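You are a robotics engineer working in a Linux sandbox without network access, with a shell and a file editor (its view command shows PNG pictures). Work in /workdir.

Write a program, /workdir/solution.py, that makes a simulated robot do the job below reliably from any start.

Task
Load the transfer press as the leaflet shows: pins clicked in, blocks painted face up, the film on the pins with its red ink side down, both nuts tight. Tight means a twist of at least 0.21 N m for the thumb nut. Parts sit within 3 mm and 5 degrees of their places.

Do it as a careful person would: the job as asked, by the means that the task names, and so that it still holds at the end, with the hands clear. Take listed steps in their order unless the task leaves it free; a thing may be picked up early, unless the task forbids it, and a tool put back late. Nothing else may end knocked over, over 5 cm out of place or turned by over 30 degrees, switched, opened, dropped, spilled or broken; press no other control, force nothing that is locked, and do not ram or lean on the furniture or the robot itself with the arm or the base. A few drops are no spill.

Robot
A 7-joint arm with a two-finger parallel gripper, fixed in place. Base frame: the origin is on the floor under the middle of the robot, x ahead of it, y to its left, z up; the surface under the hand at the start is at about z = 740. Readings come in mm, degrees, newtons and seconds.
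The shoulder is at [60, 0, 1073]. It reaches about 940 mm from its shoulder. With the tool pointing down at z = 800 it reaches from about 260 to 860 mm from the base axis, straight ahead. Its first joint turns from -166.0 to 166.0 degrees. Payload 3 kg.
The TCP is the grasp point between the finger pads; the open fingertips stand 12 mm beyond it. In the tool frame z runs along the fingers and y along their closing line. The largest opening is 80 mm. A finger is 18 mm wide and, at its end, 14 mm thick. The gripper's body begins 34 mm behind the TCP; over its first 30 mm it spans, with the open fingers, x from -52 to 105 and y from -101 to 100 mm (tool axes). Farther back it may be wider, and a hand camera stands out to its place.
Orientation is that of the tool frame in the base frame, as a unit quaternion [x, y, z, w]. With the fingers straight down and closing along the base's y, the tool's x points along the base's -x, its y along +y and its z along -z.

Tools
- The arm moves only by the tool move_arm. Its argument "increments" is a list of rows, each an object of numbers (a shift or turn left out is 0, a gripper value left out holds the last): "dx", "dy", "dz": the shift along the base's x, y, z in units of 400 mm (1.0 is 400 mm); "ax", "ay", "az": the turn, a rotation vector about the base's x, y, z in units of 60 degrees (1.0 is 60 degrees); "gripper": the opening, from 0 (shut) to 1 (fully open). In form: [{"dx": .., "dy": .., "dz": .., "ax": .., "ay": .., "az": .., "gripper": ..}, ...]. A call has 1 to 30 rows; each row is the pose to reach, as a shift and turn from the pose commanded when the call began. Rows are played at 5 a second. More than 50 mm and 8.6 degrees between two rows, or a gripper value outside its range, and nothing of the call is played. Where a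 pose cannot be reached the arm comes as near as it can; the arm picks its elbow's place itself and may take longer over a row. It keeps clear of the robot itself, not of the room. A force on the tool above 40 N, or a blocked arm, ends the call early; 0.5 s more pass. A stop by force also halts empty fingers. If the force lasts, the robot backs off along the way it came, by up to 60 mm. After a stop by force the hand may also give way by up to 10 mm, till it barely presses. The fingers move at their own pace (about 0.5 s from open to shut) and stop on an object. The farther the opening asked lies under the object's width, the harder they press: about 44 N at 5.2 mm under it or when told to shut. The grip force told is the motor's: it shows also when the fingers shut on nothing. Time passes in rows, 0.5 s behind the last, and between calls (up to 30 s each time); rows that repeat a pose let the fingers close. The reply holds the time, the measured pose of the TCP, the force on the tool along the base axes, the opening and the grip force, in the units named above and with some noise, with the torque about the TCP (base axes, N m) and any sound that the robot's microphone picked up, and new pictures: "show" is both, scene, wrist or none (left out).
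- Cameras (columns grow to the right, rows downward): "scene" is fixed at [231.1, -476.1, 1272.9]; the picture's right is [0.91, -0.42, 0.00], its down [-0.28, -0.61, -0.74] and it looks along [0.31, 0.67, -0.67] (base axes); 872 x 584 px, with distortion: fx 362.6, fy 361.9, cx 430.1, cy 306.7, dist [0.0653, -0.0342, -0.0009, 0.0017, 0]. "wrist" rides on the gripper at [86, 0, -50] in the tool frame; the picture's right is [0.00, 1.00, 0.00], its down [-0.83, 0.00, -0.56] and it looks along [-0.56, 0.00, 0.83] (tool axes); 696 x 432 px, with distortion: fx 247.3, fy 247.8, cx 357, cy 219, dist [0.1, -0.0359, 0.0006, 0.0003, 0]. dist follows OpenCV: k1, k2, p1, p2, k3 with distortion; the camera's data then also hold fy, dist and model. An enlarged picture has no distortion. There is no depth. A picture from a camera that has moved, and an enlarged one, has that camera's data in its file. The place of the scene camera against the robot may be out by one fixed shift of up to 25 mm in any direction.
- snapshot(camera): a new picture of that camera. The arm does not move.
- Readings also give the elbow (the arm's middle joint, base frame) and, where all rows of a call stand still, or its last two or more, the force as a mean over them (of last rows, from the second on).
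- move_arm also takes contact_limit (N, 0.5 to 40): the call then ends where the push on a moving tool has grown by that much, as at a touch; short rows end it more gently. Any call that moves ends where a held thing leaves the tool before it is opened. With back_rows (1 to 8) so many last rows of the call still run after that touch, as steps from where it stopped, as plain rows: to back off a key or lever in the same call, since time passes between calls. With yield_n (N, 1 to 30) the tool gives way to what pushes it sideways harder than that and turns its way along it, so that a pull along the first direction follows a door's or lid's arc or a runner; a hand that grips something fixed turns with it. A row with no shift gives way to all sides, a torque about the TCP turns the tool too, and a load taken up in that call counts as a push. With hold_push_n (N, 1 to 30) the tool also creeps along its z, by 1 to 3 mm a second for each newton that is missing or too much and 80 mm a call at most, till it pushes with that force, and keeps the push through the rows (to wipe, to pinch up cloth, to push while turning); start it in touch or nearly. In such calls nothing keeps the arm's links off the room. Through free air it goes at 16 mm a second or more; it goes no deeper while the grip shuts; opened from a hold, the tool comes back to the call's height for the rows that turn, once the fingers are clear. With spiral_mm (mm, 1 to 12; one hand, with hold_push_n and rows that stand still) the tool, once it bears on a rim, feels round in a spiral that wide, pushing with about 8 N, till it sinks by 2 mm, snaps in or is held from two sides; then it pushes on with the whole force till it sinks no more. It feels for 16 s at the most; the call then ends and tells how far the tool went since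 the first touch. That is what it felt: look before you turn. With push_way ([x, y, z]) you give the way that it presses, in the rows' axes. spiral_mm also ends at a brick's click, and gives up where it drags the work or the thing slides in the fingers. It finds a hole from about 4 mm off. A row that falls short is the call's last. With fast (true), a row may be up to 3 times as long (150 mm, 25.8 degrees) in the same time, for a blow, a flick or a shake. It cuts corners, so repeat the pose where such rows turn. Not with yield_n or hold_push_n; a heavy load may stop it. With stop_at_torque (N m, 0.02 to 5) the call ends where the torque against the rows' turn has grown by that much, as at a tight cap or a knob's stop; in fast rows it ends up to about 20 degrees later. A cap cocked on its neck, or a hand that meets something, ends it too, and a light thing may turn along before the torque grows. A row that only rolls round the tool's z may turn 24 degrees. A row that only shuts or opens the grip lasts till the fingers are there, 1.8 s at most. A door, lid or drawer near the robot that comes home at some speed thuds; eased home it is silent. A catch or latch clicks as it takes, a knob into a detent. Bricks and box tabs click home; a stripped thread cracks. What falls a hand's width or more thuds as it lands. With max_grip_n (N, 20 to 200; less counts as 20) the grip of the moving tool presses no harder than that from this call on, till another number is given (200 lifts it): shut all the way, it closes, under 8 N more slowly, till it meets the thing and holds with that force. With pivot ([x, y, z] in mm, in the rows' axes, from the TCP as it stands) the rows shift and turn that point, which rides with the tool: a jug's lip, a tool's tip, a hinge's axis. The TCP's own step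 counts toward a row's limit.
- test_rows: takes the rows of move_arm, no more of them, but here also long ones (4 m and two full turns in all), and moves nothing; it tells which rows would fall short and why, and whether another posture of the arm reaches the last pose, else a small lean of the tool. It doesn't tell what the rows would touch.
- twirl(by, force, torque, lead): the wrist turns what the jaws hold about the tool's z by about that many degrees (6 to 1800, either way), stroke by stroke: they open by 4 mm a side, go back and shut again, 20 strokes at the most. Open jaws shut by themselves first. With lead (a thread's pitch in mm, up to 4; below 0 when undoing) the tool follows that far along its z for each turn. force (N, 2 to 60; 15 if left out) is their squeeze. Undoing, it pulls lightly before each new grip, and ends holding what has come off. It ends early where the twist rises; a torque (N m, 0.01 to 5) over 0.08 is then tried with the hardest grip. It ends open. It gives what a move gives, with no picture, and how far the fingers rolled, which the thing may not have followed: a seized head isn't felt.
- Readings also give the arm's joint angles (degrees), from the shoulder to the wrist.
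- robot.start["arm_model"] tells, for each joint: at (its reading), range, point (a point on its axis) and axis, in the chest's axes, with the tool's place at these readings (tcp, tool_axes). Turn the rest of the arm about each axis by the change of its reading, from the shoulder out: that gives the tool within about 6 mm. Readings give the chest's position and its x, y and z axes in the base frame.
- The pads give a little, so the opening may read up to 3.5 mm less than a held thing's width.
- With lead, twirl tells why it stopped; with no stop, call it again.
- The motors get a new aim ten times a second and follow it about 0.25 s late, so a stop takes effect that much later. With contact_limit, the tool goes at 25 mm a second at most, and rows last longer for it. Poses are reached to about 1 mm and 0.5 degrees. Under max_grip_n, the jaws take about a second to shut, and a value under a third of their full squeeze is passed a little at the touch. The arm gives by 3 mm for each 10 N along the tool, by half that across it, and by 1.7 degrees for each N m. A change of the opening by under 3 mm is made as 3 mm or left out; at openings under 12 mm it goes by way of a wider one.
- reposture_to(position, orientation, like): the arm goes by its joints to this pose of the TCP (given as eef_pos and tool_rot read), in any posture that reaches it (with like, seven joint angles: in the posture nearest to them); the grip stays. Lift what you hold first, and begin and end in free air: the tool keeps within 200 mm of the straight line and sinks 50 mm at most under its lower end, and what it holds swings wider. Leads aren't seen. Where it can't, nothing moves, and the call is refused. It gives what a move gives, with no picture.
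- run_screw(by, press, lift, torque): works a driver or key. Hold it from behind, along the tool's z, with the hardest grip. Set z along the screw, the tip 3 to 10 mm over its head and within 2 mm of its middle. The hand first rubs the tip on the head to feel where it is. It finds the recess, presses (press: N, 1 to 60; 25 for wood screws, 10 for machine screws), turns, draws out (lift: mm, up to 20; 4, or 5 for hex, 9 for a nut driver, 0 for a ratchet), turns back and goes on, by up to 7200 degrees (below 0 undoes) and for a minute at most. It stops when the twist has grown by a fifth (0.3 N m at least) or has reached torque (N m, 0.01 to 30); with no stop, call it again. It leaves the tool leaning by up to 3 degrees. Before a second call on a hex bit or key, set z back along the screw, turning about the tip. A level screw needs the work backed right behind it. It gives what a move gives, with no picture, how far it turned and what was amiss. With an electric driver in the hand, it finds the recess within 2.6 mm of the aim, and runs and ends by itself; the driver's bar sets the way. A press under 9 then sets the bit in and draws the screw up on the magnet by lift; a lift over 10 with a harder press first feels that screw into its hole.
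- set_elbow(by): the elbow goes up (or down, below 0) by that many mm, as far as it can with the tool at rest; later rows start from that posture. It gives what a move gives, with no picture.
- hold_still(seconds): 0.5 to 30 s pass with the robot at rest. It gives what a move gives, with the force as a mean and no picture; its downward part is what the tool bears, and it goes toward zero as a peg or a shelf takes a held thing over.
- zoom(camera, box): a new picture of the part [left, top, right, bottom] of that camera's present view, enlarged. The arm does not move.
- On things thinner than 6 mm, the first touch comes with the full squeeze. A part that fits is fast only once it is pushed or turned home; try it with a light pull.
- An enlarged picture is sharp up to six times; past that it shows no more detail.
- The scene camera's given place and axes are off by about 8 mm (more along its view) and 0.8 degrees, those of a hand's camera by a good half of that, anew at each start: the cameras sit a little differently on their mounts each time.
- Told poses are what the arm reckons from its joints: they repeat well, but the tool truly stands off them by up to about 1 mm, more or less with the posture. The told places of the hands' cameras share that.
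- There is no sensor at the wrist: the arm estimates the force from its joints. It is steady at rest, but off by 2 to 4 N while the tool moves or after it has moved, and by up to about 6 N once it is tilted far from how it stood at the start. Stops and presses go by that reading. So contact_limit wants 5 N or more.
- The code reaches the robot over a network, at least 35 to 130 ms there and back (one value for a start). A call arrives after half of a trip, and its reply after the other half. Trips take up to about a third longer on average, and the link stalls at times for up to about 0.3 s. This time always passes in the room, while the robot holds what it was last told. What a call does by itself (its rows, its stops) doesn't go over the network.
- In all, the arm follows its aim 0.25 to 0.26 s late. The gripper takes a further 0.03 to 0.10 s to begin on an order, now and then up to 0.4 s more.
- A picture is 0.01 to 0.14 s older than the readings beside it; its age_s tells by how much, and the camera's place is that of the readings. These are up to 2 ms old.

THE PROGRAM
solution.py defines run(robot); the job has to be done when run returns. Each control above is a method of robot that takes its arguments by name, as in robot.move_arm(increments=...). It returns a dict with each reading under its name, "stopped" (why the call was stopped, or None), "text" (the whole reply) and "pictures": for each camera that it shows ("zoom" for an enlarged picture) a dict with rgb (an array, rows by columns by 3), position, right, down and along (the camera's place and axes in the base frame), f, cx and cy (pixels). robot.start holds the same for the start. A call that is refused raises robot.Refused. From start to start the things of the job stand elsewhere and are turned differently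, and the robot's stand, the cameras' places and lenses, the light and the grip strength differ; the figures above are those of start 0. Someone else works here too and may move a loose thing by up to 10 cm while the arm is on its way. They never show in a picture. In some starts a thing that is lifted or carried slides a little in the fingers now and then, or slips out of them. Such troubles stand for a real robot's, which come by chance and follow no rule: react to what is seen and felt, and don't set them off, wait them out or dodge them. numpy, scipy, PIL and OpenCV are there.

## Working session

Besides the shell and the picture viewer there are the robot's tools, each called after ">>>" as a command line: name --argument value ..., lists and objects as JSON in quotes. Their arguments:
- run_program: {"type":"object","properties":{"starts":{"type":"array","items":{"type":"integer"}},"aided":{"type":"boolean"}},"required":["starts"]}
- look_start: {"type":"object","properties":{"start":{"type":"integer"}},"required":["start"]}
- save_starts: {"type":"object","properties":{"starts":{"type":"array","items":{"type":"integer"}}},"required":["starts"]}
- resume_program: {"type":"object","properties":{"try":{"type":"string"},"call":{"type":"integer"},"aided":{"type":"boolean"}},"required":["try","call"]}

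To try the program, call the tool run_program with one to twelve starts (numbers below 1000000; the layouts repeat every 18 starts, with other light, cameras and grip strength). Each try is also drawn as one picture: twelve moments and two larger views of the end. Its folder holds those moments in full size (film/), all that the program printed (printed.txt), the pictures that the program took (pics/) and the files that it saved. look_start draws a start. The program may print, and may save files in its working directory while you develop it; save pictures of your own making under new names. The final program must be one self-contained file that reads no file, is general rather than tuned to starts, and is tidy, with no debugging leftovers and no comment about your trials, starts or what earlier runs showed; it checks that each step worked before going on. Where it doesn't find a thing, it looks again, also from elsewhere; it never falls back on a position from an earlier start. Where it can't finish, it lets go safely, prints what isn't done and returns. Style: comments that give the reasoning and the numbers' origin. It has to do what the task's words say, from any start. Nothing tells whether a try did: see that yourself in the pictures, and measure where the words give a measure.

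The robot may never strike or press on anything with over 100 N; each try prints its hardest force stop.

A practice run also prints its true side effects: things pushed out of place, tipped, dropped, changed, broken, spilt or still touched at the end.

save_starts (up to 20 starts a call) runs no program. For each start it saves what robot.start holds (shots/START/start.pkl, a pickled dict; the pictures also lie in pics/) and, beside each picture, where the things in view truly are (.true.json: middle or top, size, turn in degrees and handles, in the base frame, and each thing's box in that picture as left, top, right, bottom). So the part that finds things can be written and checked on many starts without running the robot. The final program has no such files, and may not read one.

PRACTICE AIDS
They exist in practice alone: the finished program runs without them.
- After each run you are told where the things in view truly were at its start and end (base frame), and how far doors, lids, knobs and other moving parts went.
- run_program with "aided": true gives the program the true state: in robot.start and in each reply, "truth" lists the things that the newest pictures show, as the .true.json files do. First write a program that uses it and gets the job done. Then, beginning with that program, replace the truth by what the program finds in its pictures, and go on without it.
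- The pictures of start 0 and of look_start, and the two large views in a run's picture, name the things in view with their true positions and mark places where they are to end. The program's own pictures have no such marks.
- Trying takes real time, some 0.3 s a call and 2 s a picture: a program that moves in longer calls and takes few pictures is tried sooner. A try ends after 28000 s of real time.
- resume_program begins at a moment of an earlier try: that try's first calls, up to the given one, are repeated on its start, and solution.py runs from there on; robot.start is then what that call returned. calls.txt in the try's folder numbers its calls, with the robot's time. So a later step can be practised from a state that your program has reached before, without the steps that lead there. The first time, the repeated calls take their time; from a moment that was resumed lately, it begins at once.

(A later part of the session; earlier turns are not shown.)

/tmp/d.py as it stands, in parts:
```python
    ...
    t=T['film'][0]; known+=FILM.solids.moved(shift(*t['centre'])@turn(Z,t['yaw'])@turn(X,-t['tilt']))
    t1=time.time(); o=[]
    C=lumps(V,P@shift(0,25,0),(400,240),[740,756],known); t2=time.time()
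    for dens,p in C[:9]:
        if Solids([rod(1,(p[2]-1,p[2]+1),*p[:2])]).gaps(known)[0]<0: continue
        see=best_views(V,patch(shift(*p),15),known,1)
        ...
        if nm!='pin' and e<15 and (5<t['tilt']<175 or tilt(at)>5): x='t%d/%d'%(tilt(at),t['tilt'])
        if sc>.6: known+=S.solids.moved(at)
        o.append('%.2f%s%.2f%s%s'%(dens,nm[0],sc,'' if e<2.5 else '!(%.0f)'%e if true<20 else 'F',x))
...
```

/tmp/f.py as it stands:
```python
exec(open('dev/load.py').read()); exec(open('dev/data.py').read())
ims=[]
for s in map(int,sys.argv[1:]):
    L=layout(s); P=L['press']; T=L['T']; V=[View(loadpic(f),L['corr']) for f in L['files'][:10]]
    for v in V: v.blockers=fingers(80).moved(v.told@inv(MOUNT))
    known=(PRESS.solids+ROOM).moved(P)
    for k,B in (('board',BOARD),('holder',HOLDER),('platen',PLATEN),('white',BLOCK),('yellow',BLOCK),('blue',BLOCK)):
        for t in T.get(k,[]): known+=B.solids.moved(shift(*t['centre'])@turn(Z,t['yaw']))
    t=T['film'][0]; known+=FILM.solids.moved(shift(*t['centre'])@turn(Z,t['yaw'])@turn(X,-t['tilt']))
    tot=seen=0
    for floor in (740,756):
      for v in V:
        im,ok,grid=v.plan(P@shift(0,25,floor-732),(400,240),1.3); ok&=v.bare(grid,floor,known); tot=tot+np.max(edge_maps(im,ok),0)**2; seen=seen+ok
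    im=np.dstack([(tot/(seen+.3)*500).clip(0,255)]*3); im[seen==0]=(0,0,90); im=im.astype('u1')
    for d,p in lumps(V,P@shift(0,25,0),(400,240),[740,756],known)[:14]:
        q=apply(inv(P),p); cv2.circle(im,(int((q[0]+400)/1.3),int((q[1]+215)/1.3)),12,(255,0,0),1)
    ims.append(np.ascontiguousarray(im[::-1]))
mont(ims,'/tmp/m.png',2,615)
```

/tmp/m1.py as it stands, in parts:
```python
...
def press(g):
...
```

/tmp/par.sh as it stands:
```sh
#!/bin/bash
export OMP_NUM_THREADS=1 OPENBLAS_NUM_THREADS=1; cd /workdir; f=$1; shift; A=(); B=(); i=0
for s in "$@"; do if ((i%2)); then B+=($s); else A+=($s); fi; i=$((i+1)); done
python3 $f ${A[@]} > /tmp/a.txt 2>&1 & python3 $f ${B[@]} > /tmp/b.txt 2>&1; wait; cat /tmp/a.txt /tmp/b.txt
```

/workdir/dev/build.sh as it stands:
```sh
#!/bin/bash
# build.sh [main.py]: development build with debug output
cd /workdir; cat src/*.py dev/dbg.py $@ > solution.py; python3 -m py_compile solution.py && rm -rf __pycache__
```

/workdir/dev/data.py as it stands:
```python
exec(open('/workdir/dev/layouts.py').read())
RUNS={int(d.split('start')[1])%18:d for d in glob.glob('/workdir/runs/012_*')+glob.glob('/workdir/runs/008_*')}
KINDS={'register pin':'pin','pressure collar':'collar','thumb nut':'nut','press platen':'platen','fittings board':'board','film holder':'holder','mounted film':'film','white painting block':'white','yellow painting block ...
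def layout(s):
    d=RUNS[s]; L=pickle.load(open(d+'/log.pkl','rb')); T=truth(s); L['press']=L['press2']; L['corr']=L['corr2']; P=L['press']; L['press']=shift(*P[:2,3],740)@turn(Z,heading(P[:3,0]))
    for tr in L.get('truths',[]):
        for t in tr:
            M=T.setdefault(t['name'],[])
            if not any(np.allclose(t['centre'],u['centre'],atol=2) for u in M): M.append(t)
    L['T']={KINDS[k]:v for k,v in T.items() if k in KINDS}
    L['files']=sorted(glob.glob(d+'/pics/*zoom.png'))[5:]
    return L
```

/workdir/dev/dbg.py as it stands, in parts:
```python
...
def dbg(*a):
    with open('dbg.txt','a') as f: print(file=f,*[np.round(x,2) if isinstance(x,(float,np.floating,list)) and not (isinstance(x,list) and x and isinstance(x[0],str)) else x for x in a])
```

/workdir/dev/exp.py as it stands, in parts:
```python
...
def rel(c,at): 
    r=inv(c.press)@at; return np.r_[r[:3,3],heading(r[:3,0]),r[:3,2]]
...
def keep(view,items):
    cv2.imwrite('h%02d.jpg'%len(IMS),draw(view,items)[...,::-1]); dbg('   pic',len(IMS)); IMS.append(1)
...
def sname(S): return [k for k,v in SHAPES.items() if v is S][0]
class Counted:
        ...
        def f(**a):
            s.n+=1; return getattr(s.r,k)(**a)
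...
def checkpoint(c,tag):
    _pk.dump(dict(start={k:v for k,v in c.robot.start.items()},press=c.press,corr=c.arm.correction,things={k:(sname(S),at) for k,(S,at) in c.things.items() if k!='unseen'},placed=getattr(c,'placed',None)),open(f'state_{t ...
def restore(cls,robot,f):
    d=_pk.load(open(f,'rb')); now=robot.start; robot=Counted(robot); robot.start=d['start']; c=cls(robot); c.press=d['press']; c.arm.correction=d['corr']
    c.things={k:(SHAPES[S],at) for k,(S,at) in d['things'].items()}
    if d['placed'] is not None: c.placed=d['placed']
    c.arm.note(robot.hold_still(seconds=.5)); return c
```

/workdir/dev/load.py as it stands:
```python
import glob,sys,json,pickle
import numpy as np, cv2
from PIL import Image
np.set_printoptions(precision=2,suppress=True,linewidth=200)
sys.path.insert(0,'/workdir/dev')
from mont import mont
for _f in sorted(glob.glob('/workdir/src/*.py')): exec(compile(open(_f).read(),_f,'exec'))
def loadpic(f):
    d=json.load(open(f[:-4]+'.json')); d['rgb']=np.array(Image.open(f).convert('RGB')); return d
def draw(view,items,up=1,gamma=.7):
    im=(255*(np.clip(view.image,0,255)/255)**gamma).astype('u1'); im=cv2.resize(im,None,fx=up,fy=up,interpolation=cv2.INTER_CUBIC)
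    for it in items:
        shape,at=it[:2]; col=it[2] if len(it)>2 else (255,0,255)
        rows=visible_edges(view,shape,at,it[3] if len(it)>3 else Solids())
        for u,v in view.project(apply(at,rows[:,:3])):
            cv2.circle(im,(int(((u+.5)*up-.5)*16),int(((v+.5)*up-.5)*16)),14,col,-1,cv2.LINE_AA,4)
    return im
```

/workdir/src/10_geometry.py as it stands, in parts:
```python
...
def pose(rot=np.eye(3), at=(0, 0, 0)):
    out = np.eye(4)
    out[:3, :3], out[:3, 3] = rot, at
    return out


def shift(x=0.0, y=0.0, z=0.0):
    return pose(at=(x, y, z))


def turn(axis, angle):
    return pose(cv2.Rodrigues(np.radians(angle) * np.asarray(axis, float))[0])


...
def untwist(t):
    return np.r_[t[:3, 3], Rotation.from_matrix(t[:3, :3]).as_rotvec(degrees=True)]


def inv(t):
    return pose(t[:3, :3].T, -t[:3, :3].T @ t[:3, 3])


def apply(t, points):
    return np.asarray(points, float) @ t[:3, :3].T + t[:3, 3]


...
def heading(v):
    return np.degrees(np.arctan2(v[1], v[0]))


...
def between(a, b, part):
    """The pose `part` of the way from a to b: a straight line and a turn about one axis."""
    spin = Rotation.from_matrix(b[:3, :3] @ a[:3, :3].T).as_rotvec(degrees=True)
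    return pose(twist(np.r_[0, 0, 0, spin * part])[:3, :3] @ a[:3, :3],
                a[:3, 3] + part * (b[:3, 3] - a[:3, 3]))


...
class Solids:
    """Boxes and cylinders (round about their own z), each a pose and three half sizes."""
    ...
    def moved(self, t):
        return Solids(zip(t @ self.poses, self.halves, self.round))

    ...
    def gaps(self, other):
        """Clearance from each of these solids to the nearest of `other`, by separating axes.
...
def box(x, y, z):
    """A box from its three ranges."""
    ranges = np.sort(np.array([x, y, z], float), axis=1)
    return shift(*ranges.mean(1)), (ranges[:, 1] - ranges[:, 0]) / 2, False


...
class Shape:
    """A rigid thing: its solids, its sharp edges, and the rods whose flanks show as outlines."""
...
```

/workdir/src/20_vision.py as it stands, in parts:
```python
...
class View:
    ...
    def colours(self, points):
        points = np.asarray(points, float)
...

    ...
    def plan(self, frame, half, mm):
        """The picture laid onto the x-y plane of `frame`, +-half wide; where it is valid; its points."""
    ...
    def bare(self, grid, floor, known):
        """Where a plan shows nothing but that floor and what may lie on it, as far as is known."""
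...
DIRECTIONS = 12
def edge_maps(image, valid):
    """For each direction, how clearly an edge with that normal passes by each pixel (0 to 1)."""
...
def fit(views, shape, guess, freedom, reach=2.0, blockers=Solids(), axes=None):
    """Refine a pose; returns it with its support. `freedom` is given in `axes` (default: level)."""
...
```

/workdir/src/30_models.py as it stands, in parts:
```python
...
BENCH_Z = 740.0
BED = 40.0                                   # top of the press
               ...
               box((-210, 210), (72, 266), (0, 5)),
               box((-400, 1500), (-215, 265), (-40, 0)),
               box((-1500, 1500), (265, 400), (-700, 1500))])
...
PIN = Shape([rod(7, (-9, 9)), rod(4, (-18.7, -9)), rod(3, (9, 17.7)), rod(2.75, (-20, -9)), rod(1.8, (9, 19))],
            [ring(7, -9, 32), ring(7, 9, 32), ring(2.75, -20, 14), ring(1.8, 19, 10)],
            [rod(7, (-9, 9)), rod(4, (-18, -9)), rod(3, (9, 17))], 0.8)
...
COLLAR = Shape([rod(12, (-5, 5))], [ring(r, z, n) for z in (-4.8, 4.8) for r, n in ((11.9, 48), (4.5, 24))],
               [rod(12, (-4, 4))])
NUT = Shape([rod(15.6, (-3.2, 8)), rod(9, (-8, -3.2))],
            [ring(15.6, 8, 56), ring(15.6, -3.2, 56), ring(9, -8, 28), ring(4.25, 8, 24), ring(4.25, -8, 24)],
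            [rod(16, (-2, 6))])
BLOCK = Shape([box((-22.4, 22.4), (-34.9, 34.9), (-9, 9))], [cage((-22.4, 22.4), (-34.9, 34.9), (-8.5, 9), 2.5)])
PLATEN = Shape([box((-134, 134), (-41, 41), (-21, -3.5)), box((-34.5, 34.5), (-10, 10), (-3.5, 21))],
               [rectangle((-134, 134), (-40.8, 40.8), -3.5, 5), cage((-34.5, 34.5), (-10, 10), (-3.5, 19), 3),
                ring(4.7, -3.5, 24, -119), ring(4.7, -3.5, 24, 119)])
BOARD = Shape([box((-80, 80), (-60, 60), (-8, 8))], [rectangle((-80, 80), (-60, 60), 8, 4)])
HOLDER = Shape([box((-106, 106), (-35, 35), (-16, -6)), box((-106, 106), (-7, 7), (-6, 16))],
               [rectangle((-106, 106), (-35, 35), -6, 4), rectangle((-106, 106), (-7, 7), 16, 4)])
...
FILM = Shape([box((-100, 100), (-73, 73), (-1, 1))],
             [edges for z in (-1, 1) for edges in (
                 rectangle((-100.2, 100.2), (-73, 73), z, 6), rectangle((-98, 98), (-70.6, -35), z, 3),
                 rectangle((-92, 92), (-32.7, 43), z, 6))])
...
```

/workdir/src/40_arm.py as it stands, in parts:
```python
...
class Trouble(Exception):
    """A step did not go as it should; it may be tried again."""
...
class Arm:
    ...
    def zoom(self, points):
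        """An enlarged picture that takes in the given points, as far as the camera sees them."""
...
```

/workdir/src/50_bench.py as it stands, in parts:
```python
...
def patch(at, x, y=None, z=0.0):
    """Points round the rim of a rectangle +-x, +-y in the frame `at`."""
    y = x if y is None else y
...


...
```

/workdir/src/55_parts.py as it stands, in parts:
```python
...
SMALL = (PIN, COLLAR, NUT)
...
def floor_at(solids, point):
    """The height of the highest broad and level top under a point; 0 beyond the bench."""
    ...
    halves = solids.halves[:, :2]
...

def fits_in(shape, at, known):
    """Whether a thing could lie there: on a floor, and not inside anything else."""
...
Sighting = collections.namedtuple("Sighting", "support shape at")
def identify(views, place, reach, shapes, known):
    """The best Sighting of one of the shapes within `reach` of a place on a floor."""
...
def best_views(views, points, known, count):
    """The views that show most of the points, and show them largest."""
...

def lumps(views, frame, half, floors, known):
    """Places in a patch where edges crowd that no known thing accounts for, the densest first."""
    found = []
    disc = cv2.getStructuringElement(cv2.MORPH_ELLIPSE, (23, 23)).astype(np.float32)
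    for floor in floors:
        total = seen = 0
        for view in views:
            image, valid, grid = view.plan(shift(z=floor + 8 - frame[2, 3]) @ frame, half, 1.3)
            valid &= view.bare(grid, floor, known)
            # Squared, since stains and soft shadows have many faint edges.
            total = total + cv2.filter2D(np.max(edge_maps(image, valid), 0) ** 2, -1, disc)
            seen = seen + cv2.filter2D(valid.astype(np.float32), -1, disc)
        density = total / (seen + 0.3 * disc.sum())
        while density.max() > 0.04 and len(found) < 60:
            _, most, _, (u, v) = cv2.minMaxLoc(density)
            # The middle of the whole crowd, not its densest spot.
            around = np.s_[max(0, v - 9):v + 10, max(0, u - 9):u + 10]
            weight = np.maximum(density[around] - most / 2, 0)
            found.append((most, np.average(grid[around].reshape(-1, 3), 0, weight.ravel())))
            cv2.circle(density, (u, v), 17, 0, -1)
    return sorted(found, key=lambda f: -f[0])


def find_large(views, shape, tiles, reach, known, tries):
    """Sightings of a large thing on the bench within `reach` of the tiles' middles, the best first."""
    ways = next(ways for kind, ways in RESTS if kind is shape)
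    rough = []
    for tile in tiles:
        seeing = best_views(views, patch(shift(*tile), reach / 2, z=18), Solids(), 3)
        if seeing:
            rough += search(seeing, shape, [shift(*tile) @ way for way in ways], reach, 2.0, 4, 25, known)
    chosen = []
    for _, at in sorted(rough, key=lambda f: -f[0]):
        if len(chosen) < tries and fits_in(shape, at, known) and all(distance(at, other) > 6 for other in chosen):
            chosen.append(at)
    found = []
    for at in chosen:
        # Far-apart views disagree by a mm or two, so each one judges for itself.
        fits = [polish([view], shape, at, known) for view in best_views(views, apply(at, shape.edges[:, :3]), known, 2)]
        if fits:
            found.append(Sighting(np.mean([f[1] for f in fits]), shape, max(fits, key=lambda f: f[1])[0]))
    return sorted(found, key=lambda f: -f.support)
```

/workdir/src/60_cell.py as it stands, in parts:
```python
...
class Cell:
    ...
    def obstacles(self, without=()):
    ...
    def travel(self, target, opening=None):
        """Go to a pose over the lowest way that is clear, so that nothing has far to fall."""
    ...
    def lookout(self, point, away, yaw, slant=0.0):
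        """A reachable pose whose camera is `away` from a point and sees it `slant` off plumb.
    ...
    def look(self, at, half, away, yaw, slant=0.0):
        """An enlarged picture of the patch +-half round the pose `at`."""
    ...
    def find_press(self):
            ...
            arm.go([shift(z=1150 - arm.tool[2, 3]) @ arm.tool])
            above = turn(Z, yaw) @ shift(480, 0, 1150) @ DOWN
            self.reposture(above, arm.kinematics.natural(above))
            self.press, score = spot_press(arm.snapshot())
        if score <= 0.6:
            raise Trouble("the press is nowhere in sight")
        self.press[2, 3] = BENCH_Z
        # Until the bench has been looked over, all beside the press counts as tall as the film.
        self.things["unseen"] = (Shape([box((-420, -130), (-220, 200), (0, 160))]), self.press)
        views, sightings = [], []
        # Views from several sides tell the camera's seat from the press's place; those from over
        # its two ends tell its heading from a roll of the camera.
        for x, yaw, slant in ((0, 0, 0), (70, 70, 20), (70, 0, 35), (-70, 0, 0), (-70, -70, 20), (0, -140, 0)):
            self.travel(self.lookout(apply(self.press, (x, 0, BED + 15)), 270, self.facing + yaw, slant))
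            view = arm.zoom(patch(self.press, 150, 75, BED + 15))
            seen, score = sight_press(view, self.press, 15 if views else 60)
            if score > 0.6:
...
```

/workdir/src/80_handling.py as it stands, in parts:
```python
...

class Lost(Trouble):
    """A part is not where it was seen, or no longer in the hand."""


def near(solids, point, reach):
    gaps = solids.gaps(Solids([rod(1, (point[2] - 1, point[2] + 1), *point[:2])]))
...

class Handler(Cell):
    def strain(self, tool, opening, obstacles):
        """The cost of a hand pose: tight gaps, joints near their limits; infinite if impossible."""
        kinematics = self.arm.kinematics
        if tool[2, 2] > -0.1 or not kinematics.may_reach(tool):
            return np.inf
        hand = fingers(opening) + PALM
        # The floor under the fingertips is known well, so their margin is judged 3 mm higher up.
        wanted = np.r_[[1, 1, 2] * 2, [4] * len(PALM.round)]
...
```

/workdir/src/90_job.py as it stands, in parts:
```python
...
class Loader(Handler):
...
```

View /tmp/m.png

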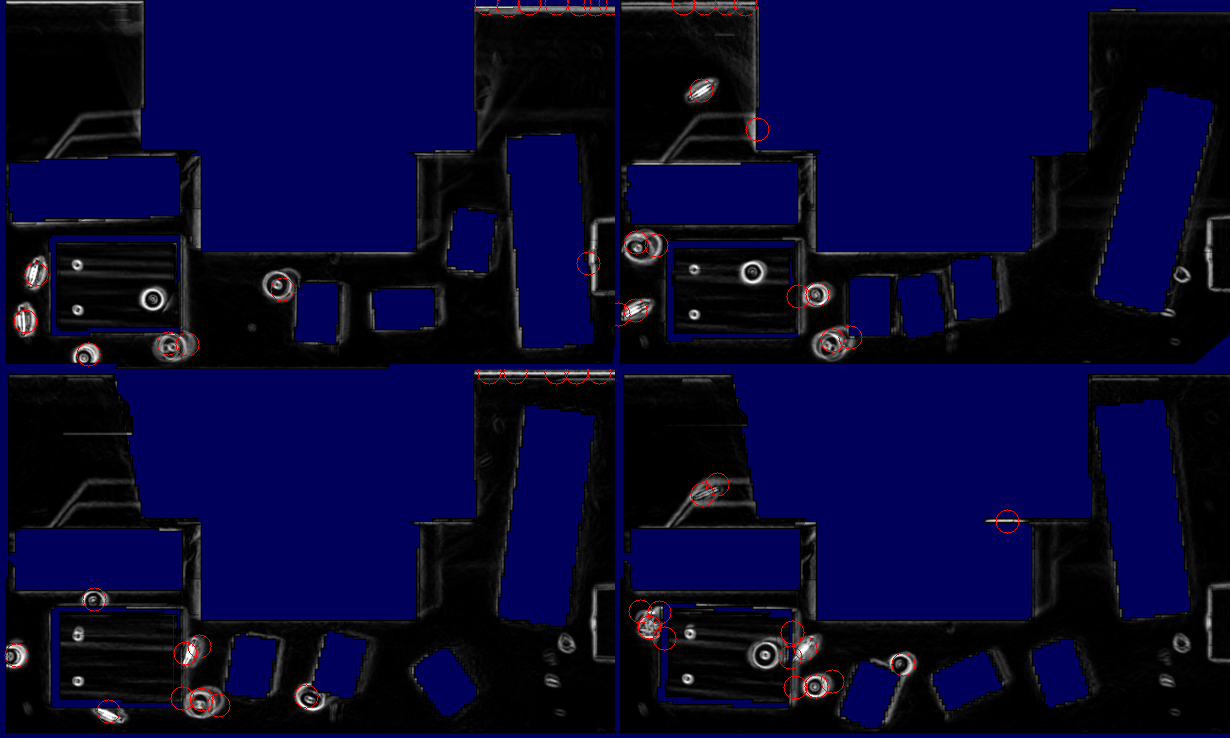

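```bash
cd /workdir; python3 - <<'EOF'
s=open('src/55_parts.py').read()
a=s.index("def lumps("); b=s.index("def find_large(")
s=s[:a]+'''def lumps(views, frame, half, floors, known):
    """Places in a patch where edges crowd that no known thing accounts for, the densest first."""
    found = []
    # At 1.3 mm to the pixel, this disc just takes in a nut.
    disc = cv2.getStructuringElement(cv2.MORPH_ELLIPSE, (29, 29)).astype(np.float32)
    for floor in floors:
        edges = seen = 0
        for view in views:
            image, valid, grid = view.plan(shift(z=floor + 8 - frame[2, 3]) @ frame, half, 1.3)
            valid &= view.bare(grid, floor, known)
            # Squared, since stains and soft shadows have many faint edges.
            edges, seen = edges + np.square(edge_maps(image, valid)), seen + valid
        seen = cv2.filter2D(seen.astype(np.float32), -1, disc) + 0.3 * disc.sum()
        edges = np.array([np.maximum(cv2.filter2D(e, -1, disc), 0) / seen for e in edges])
        # A lump has edges that run at right angles to one another, which a mere line has not.
        density = np.sqrt(edges * np.roll(edges, DIRECTIONS // 2, 0)).mean(0)
        while density.max() > 0.003:
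            _, most, _, (u, v) = cv2.minMaxLoc(density)
            around = np.s_[max(0, v - 9):v + 10, max(0, u - 9):u + 10]
            weight = np.maximum(density[around] - most / 2, 0)
            found.append((most, np.average(grid[around].reshape(-1, 3), 0, weight.ravel())))
            cv2.circle(density, (u, v), 18, 0, -1)
    return sorted(found, key=lambda f: -f[0])


'''+s[b:]
open('src/55_parts.py','w').write(s)
s=open('src/30_models.py').read()
s=s.replace("box((-400, 1500), (-215, 265), (-40, 0))","box((-400, 1500), (-215, 254), (-40, 0))")
open('src/30_models.py','w').write(s)
s=open('/tmp/d.py').read()
s=s.replace("for dens,p in C[:9]:","n=0\n    for dens,p in C[:20]:\n        dens*=10\n        if n==6: break")
s=s.replace("gaps(known)[0]<0: continue","gaps(known)[0]<-2 or any(np.linalg.norm(p-q)<20 for q in Q): continue").replace("t1=time.time(); o=[]","t1=time.time(); o=[]; Q=[]")
s=s.replace("if sc>.6: known+=S.solids.moved(at)","if sc>.6: known+=S.solids.moved(at); Q.append(at[:3,3])\n        n+=e<6")
open('/tmp/d.py','w').write(s)
EOF
/tmp/par.sh /tmp/d.py $(seq 0 17)
```

```text
0 pl 0.89|bo 0.87|ho 0.73!10|blk 0.93 0.88 0.67!4 || .52c.92 .45n.86 .45c.92 .39n.88 .34p.71 .34p.74 15+5+3s
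2 pl 0.79 x0.47|bo 0.82|ho 0.75|blk 0.91 0.88 0.80 || .50n.84 .48c.91 .45c.69t90/90 .42n.90 .29p.72 .26p.78 16+8+5s
4 pl 0.68!3|bo 0.75|ho 0.65!7|blk 0.89 0.88 0.88 || .52c.89 .46c.86 .45n.79 .38n.83!(3) .35p.22F .26c.66F .20n.34F .19p.57!(3) .19- .19c.39F .18n.29F .18n.24F .18- .18- .18c.40!(99) .17p.38F .17n.09F .17c.59F 14+5+25s
6 pl 0.75|bo 0.84|ho 0.69!21|blk 0.94 0.89 0.78 || .50c.86 .49c.93 .41n.90 .38n.85t38/38 .28p.75 .27n.56F .24n.52!(99) .23c.42F .22c.29F .21- .20- .19c.52F .19n.42F .19p.32F .18n.29F .18n.47F .17c.34F 16+6+22s
8 pl 0.86|bo 0.84|ho 0.79|blk 0.93 0.92 0.89 || .62c.91 .43c.88 .41n.83 .38n.87 .29c.53!(53) .28c.29F .27c.06F .26n.65F .25n.32F .24n.51!(60) .22c.27F .21c.43F .21c.32F .19c.35F .18n.30F .18c.28F .17c.36F .16- .16c.42F 14+5+24s
10 pl 0.86!3|bo 0.88|ho 0.81|blk 0.92 0.92 0.89 || .51c.93 .46c.88 .40n.85 .37n.88t35/35 .33c.22F .31p.52!(3) .30n.57!(81) .27p.74!(3) 13+5+6s
12 pl 0.89|bo 0.82|ho 0.68!12|blk 0.90 0.88 0.88 || .45c.93 .44c.90 .40n.81 .37n.87t36/36 .25c.46F .24n.39F .24p.72 .18n.51F .18p.40F .17c.18F .16c.18F .16n.23F .16c.23F .15p.63 14+5+16s
14 pl 0.80|bo 0.89!99|ho 0.78!99|blk 0.91 0.91 0.78 || .53c.91 .48c.87 .37n.91 .37n.81 .32p.73 .26- .26c.57!(46) .24c.33F .22n.40F .22c.56F .21n.25F .20c.29F .20n.18F .19- .18n.22F .18p.40F .18c.18F .18c.27F 15+5+24s
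16 pl 0.83|bo 0.82|ho 0.82|blk 0.92 0.88 0.77 || .50c.93 .49c.89 .43n.91t32/35 .42n.89 .30p.70 .27p.71 15+5+4s
1 pl 0.82|bo 0.84|ho 0.70|blk 0.91 0.83 0.81 || .52c.79 .46c.91 .42n.84 .39n.94 .30p.26!(67) .25c.29F .24p.66F .24p.67 .24c.31F .22p.67 15+5+11s
3 pl 0.79 x0.46|bo 0.86|ho 0.78|blk 0.92 0.91 0.79 || .54c.91 .47n.83 .42n.91t41/40 .34p.77 .32p.61 .30c.91 15+6+4s
5 pl 0.82|bo 0.81|ho 0.72|blk 0.90 0.86 0.86 || .50c.91 .46c.91 .42n.86 .42n.85 .33p.77 .33p.77 13+5+3s
7 pl 0.83|bo 0.87|ho 0.81|blk 0.92 0.91 0.91 || .56n.85 .49c.92 .47c.93 .42n.83 .30p.28!(99) .26c.28F .26- .25p.56 .21c.30F .20c.56!(99) .20p.31F .19c.57F .19n.24F .17p.38!(5)!dir4 15+6+16s
9 pl 0.80 x0.47|bo 0.88|ho 0.74|blk 0.89 0.83 0.79 || .51c.89 .50c.81t90/90 .40n.77 .36n.87 .34c.42F .30p.75 .30p.79 15+5+8s
11 pl 0.75|bo 0.81|ho 0.80|blk 0.91 0.85 0.82 || .58c.92 .46c.89 .39n.81 .31n.81 .27p.41!dir-5 .27c.40F .23p.18F .21- .20p.49 14+5+7s
13 pl 0.72|bo 0.86|ho 0.78|blk 0.92 0.91 0.90 || .53c.92 .49c.90 .42n.85 .42n.90!(3) .37p.73 .28p.68 14+5+3s
15 pl 0.79|bo 0.80|ho 0.74|blk 0.88 0.87 0.86 || .53c.90 .51c.88 .50n.84 .43n.82 .30p.75 .30n.44F .25c.26F .23p.43!(5)!dir-91 12+5+6s
17 pl 0.85|bo 0.87|ho 0.74|blk 0.90 0.85 0.77 || .52c.92 .49n.68t90/90 .40n.84 .37c.92 .28p.65 .25c.61F .24p.28F .24- .23- .21p.30F .20n.60F .19c.51F .18n.14F .18c.28F .17n.25F .16c.28F .16c.44F .15c.29F .15n.24F .15c.26F 13+5+28s
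```

```bash
cd /workdir; sed -i 's/(255,0,0),1)/(255,0,0),1); cv2.putText(im,"%d"%(d*1000),(int((q[0]+410)\/1.3),int((q[1]+215)\/1.3)),0,.4,(0,255,0),1,8,True)/; s/\[:14\]/[:20]/' /tmp/f.py; python3 /tmp/f.py 4 8 14 6
```

```text
(no output)
```

View /tmp/m.png

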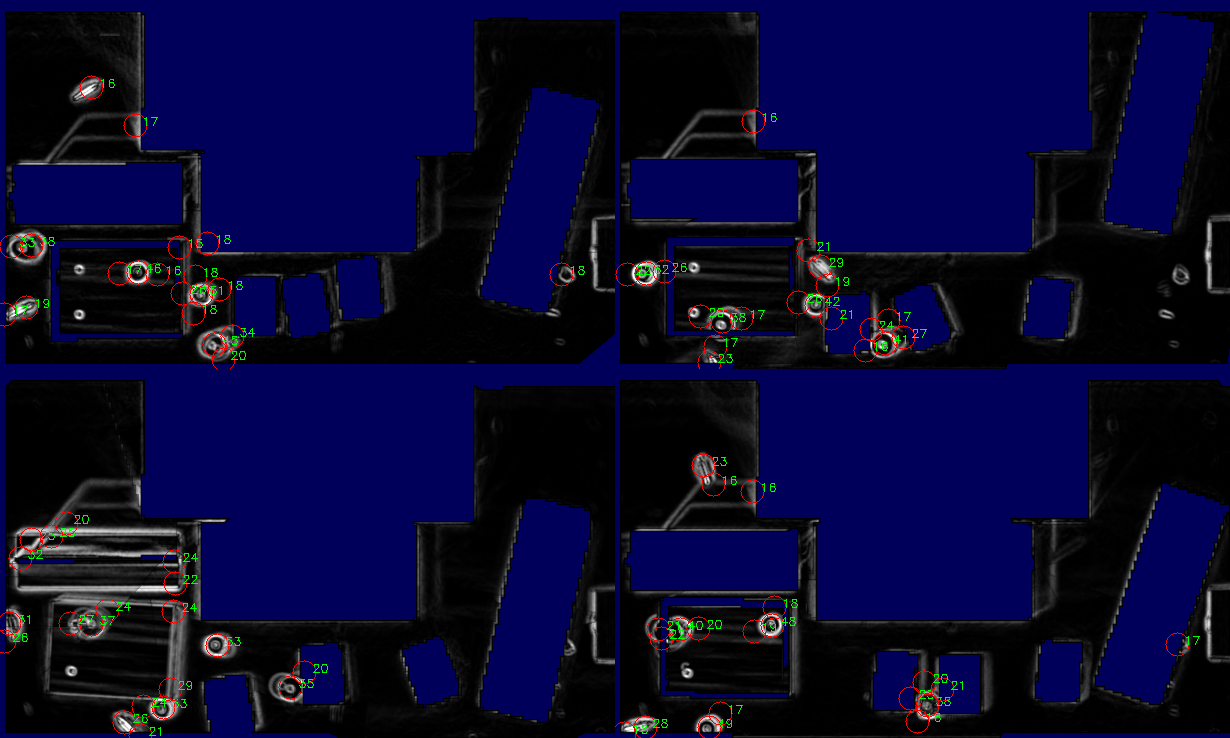

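```bash
cd /workdir; python3 - <<'EOF'
s=open('src/55_parts.py').read()
a=s.index("        # A lump has edges that run"); b=s.index("def find_large(")
s=s[:a]+'''        # Edges that run at right angles to one another count most: a mere line has none.
        density = (np.sqrt(edges * np.roll(edges, DIRECTIONS // 2, 0)) + edges / 2).mean(0)
        for v, u in np.argwhere((density == cv2.dilate(density, disc.astype(np.uint8))) & (density > 0.012)):
            around = np.s_[max(0, v - 9):v + 10, max(0, u - 9):u + 10]
            weight = np.maximum(density[around] - density[v, u] / 2, 0)
            found.append((density[v, u], np.average(grid[around].reshape(-1, 3), 0, weight.ravel())))
    return [place for _, place in sorted(found, key=lambda f: -f[0])]


'''+s[b:]
s+='''

def blueness(view, block):
    """The colour of a block's top: above 0 for blue, far below for yellow, and white between."""
    red, _, blue = np.median(view.colours(patch(block, 14, 24, 9)), 0) + 5
    return np.log(blue / red)
'''
open('src/55_parts.py','w').write(s)
s=open('src/20_vision.py').read()
s+='''

def best_fit(views, shape, guesses, *settings):
    return max((fit(views, shape, guess, *settings) for guess in guesses), key=lambda f: f[1])
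'''
open('src/20_vision.py','w').write(s)
s=open('src/60_cell.py').read()
s=s.replace("Shape([box((-420, -130), (-220, 200), (0, 160))])","Shape([box((side * 130, side * 420), (-220, 200), (0, 160)) for side in (-1, 1)])")
open('src/60_cell.py','w').write(s)
s=open('src/80_handling.py').read()
s=s.replace('''class Lost(Trouble):
    """A part is not where it was seen, or no longer in the hand."""


''','').replace("class Handler(Cell):","class Handler(Finder):")
open('src/80_handling.py','w').write(s)
EOF
cat > src/65_finder.py <<'EOF'


# ---------------------------------------------------------------------------------------------
# Looking the bench over.
# ---------------------------------------------------------------------------------------------

PARTS = {"first pin": PIN, "second pin": PIN, "white block": BLOCK, "yellow block": BLOCK, "blue block": BLOCK,
         "film": FILM, "platen": PLATEN, "first collar": COLLAR, "second collar": COLLAR,
         "first nut": NUT, "second nut": NUT}
# Patches that cover the bench round the press: middle, half sizes, and a heading of the camera
# that keeps the hand off the wall and the leaflet.
ZONES = [(-265, -115, 145, 110, 0), (-305, 135, 100, 130, 90), (-10, -135, 150, 90, 0),
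         (230, -120, 150, 105, 0), (305, 90, 110, 170, 60)]
BENCH_MIDDLE, BENCH_HALF = (0, 20), (400, 235)
SURE, LIKELY = 0.78, 0.55                    # support of a thing seen beyond doubt, and of one seen well enough


class Lost(Trouble):
    """A part is not where it was seen, or no longer in the hand."""


def corners(shape, at, margin):
    points = apply(at, shape.edges[:, :3])
    return np.vstack([points + margin * way for way in (X, -X, Y, -Y, Z, -Z)])


class Finder(Cell):
    def __init__(self, robot):
        super().__init__(robot)
        self.placed = set()
        self.hues = {}                       # the blueness of each block

    def overview(self, *offsets):
        return [self.look(self.press @ shift(x, y, 8), half, 310, self.facing + yaw + offset)
                for x, y, *half, yaw in ZONES for offset in offsets]

    def survey(self):
        """Find everything on the bench; what two views of each zone leave out is sought from more sides."""
        views = []
        for offsets in ((0, 60), (-60,), (150,)):
            views += self.overview(*offsets)
            self.find_furniture(views)
            if "film" in self.things:
                self.find_blocks(views)
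                self.find_small(views, self.press @ shift(*BENCH_MIDDLE), BENCH_HALF)
            if all(name in self.things for name in PARTS):
                return
        if "unseen" in self.things:
            raise Trouble("the film is nowhere in sight")

    def sight_large(self, views, shape, count=1):
        known = self.obstacles(without=["unseen"])
        tiles = [apply(self.press, (x, y, 0)) for x in (-300, -100, 100, 300) for y in (-120, 20, 160)]
        found = []
        for sighting in find_large(views, shape, tiles, 100, known, count + 2):
            if sighting.support > LIKELY and fits_in(shape, sighting.at, known):
                found.append(sighting.at)
                known += shape.solids.moved(sighting.at)
        return found

    def find_furniture(self, views):
        for name, shape in (("platen", PLATEN), ("board", BOARD), ("holder", HOLDER)):
            for at in [] if name in self.things else self.sight_large(views, shape)[:1]:
                self.things[name] = (shape, at)
        if "holder" in self.things and "film" not in self.things:
            self.find_film()

    def find_film(self):
        """The film stands in the holder's slot, holes down. From above, the holder's ends are unclear."""
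        holder = self.things["holder"][1]
        if holder[:3, 1] @ self.press[:3, 1] < 0:
            holder = holder @ turn(Z, 180)
        upright = shift(z=67) @ turn(X, -90)
        known = self.obstacles(without=["unseen", "holder", "film"])
        for slant, yaw in ((45, 0), (35, 30), (35, -30)):
            self.travel(self.lookout(apply(holder, (0, 0, 60)), 270, heading(holder[:3, 1]) + yaw, slant))
            view = self.arm.zoom(np.vstack([patch(holder @ upright, 135, 85), patch(holder, 135, 40)]))
            guesses = [holder @ shift(x) @ upright for x in range(-32, 33, 8)]
            film, score = best_fit([view], FILM, guesses, (5, 5, 0.5, 3, 3, 2), 5, known + HOLDER.solids.moved(holder))
            dbg("film", score, rel(self, film)); keep(view, [(FILM, film)])
            if score > LIKELY:
                red, green, _ = np.median(view.colours(patch(film @ shift(y=-53), 90, 15)), 0)
                along = (inv(holder) @ film)[0, 3]
                guesses = [holder @ shift(along + x) for x in (-6, 0, 6)]
                holder, score = best_fit([view], HOLDER, guesses, (3, 2, 0, 0, 0, 1), 3, known + FILM.solids.moved(film))
                dbg("holder", score, rel(self, holder), red, green)
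                self.things.update(film=(FILM, film if red > green else film @ turn(Y, 180)), holder=(HOLDER, holder))
                self.things.pop("unseen", None)
                return

    def find_blocks(self, views):
        """At first the three blocks are told apart by their order in colour, later by the colours noted."""
        missing = [name for name, shape in PARTS.items() if shape is BLOCK and name not in self.things]
        found = self.sight_large(views, BLOCK, len(missing))[:3] if missing else []
        hues = [np.mean([blueness(view, at) for view in best_views(views, patch(at, 14, 24, 9), Solids(), 2)]) for at in found]
        dbg("hues", hues)
        if not self.hues and len(found) == 3:
            self.hues = dict(zip(("yellow block", "white block", "blue block"), sorted(hues)))
        for at, hue in zip(found, hues) if self.hues else ():
            name = min(self.hues, key=lambda name: abs(self.hues[name] - hue))
            if name not in self.placed:
                self.things[name] = (BLOCK, at)

    def find_small(self, views, frame, half):
        """Find the pins, collars and nuts that are missing, in a patch of the views."""
        def missing():
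            return [name for name, shape in PARTS.items() if shape in SMALL and name not in self.things]

        grid = apply(frame, [(x, y, 0) for x in range(-half[0], half[0], 20) for y in range(-half[1], half[1], 20)])
        tried = []
        # First what is plain to see; with that masked out, what needs a closer look; then on top of other things.
        for closer, highest in ((False, 16), (True, 16), (True, 85)):
            known = self.obstacles()
            floors = {floor for p in grid for floor in [floor_at(known, p)] if 0 <= floor - BENCH_Z <= highest}
            floors = floors if highest > 16 else {min(floors, default=BENCH_Z), max(floors, default=BENCH_Z)}
            for place in lumps(views, frame, half, floors, known)[:8] if missing() else ():
                known, shapes = self.obstacles(), {PARTS[name] for name in missing()}
                seeing = best_views(views, patch(shift(*place), 15), known, 1)
                if not shapes or not seeing or any(np.linalg.norm(place - other) < 12 for other in tried):
                    continue
                seen = identify(seeing, place, 15, shapes if closer else shapes - {PIN}, known)
                dbg("lump", apply(inv(self.press), place), seen.support, seen.shape and sname(seen.shape))
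                if closer and seen.support < SURE:
                    tried.append(place)
                    seen = self.inspect(seen.at[:3, 3] if seen.support > 0.45 else place, 15, shapes, known)
                if seen.support > (LIKELY if closer else SURE):
                    self.things[next(name for name in missing() if PARTS[name] is seen.shape)] = seen[1:]
                    tried.append(seen.at[:3, 3])

    def inspect(self, place, reach, shapes, known):
        """Look at a place from close by, and from more sides while it is not clear what lies there."""
        size = max(np.ptp(shape.edges[:, :3]) for shape in shapes) / 2 + reach + 8
        views, seen = [], Sighting(0, None, None)
        for yaw, slant in ((0, 0), (100, 25), (-100, 25)):
            try:
                views.append(self.look(shift(*place), (size, size), 100 + 1.2 * size, self.facing + yaw, slant))
            except Trouble:
                continue
            seen = identify(views, place, reach, shapes, known)
            dbg("inspect", len(views), seen.support, seen.shape and (sname(seen.shape), rel(self, seen.at)))
            keep(views[-1], [seen[1:]] if seen.shape else [])
            # A pin's shadow has the pin's outline; only a second view shows which of them is raised.
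            if seen.support > SURE or len(views) > 1 and not 0.35 < seen.support < 0.65:
                break
        return seen

    def locate(self, name, last):
        """Search for a part that has gone: round its last place, then all over the bench."""
        shape = PARTS[name]
        self.things.pop(name, None)
        frame = pose(self.press[:3, :3], (*last[:2, 3], BENCH_Z))
        for attempt in range(3):
            if attempt:
                frame, half = self.press @ shift(*BENCH_MIDDLE), BENCH_HALF
                views = self.overview(*((0, 60), (-60, 150))[attempt - 1]) + [self.look(self.press @ shift(z=BED), (150, 90), 280, self.facing)]
            else:
                half = (130, 130)
                views = [self.look(frame, half, 310, self.facing + yaw) for yaw in (0, 80)]
            if shape in SMALL:
                self.find_small(views, frame, half)
            elif shape is BLOCK:
                self.find_blocks(views)
            else:
                self.find_furniture(views)
            if name in self.things:
                return
        raise Trouble(f"the {name} is nowhere in sight")

    def examine(self, name):
        """A part's pose from a fresh, close look."""
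        if name not in self.things:
            self.locate(name, self.press)
        for _ in range(3):
            shape, at = self.things.pop(name)
            if shape is FILM:
                self.things["film"] = (shape, at)
                self.find_film()
                return self.things["film"][1]
            self.things["unseen"] = (shape, at)
            seen = self.inspect(at[:3, 3], 12, {shape}, self.obstacles(without=["unseen"]))
            del self.things["unseen"]
            if seen.support > LIKELY:
                self.things[name] = seen[1:]
                return seen.at
            self.locate(name, at)
        raise Trouble(f"the {name} cannot be made out")

    def confirm(self, name):
        """A part's pose as seen from the hand that hovers over it."""
        shape, at = self.things[name]
        view, known = self.arm.zoom(corners(shape, at, 6)), self.obstacles(without=[name])
        guesses = [shift(x, y) @ at for x, y in ((0, 0), (1.5, 0), (-1.5, 0), (0, 1.5), (0, -1.5))]
        seen, score = best_fit([view], shape, guesses, (1.5, 1.5, 0.3, 0, 0, 2), 1.5, known)
        dbg("confirm", name, score, untwist(seen @ inv(at))[5], (seen - at)[:3, 3]); keep(view, [(shape, seen)])
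        if score < 0.35:
            raise Lost(f"the {name} is no longer where it was")
        return seen
EOF
cat > dev/aided.py <<'EOF'
TN={'register pin':PIN,'pressure collar':COLLAR,'thumb nut':NUT,'press platen':PLATEN,'fittings board':BOARD,'film holder':HOLDER,'mounted film':FILM,'white painting block':BLOCK,'yellow painting block':BLOCK,'blue painting block':BLOCK}
def check(c,names=None):
    T=c.robot.start.get('truth',[]); o=[]
    for n in names or c.things:
        S,at=c.things[n]; ts=[t for t in T if TN.get(t['name']) is S and (S is not BLOCK or t['name'].split()[0]==n.split()[0])]
        if not ts: o.append(n+':?'); continue
        t=min(ts,key=lambda t:np.linalg.norm(at[:3,3]-t['centre'])); e=np.linalg.norm(at[:3,3]-t['centre'])
        o.append('%s:%.1f'%(n.replace('first ','1').replace('second ','2').replace(' block',''),e)+('/%d'%((heading(-at[:3,2])-t['yaw']+180)%360-180) if S is PIN else ''))
    dbg('CHECK',' '.join(o),'missing',str([n for n in PARTS if n not in c.things]))
EOF
cat > dev/main_exp.py <<'EOF'
def run(robot):
    t=_time.time(); c=Loader(Counted(robot)); c.find_press(); c.survey(); check(c); checkpoint(c,'survey'); dbg('real',_time.time()-t)
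    for n in ('first pin','second pin','first nut','second collar','white block','platen'): c.examine(n)
    check(c); dbg('real',_time.time()-t)
EOF
python3 - <<'EOF'
s=open('/workdir/dev/exp.py').read()
s=s.replace("placed=getattr(c,'placed',None))","placed=c.placed,hues=c.hues)").replace("    if d['placed'] is not None: c.placed=d['placed']\n","    c.placed=d['placed'] or set(); c.hues=d.get('hues',{})\n")
open('/workdir/dev/exp.py','w').write(s)
EOF
dev/build.sh dev/exp.py dev/aided.py dev/main_exp.py
```

```text
(no output)
```

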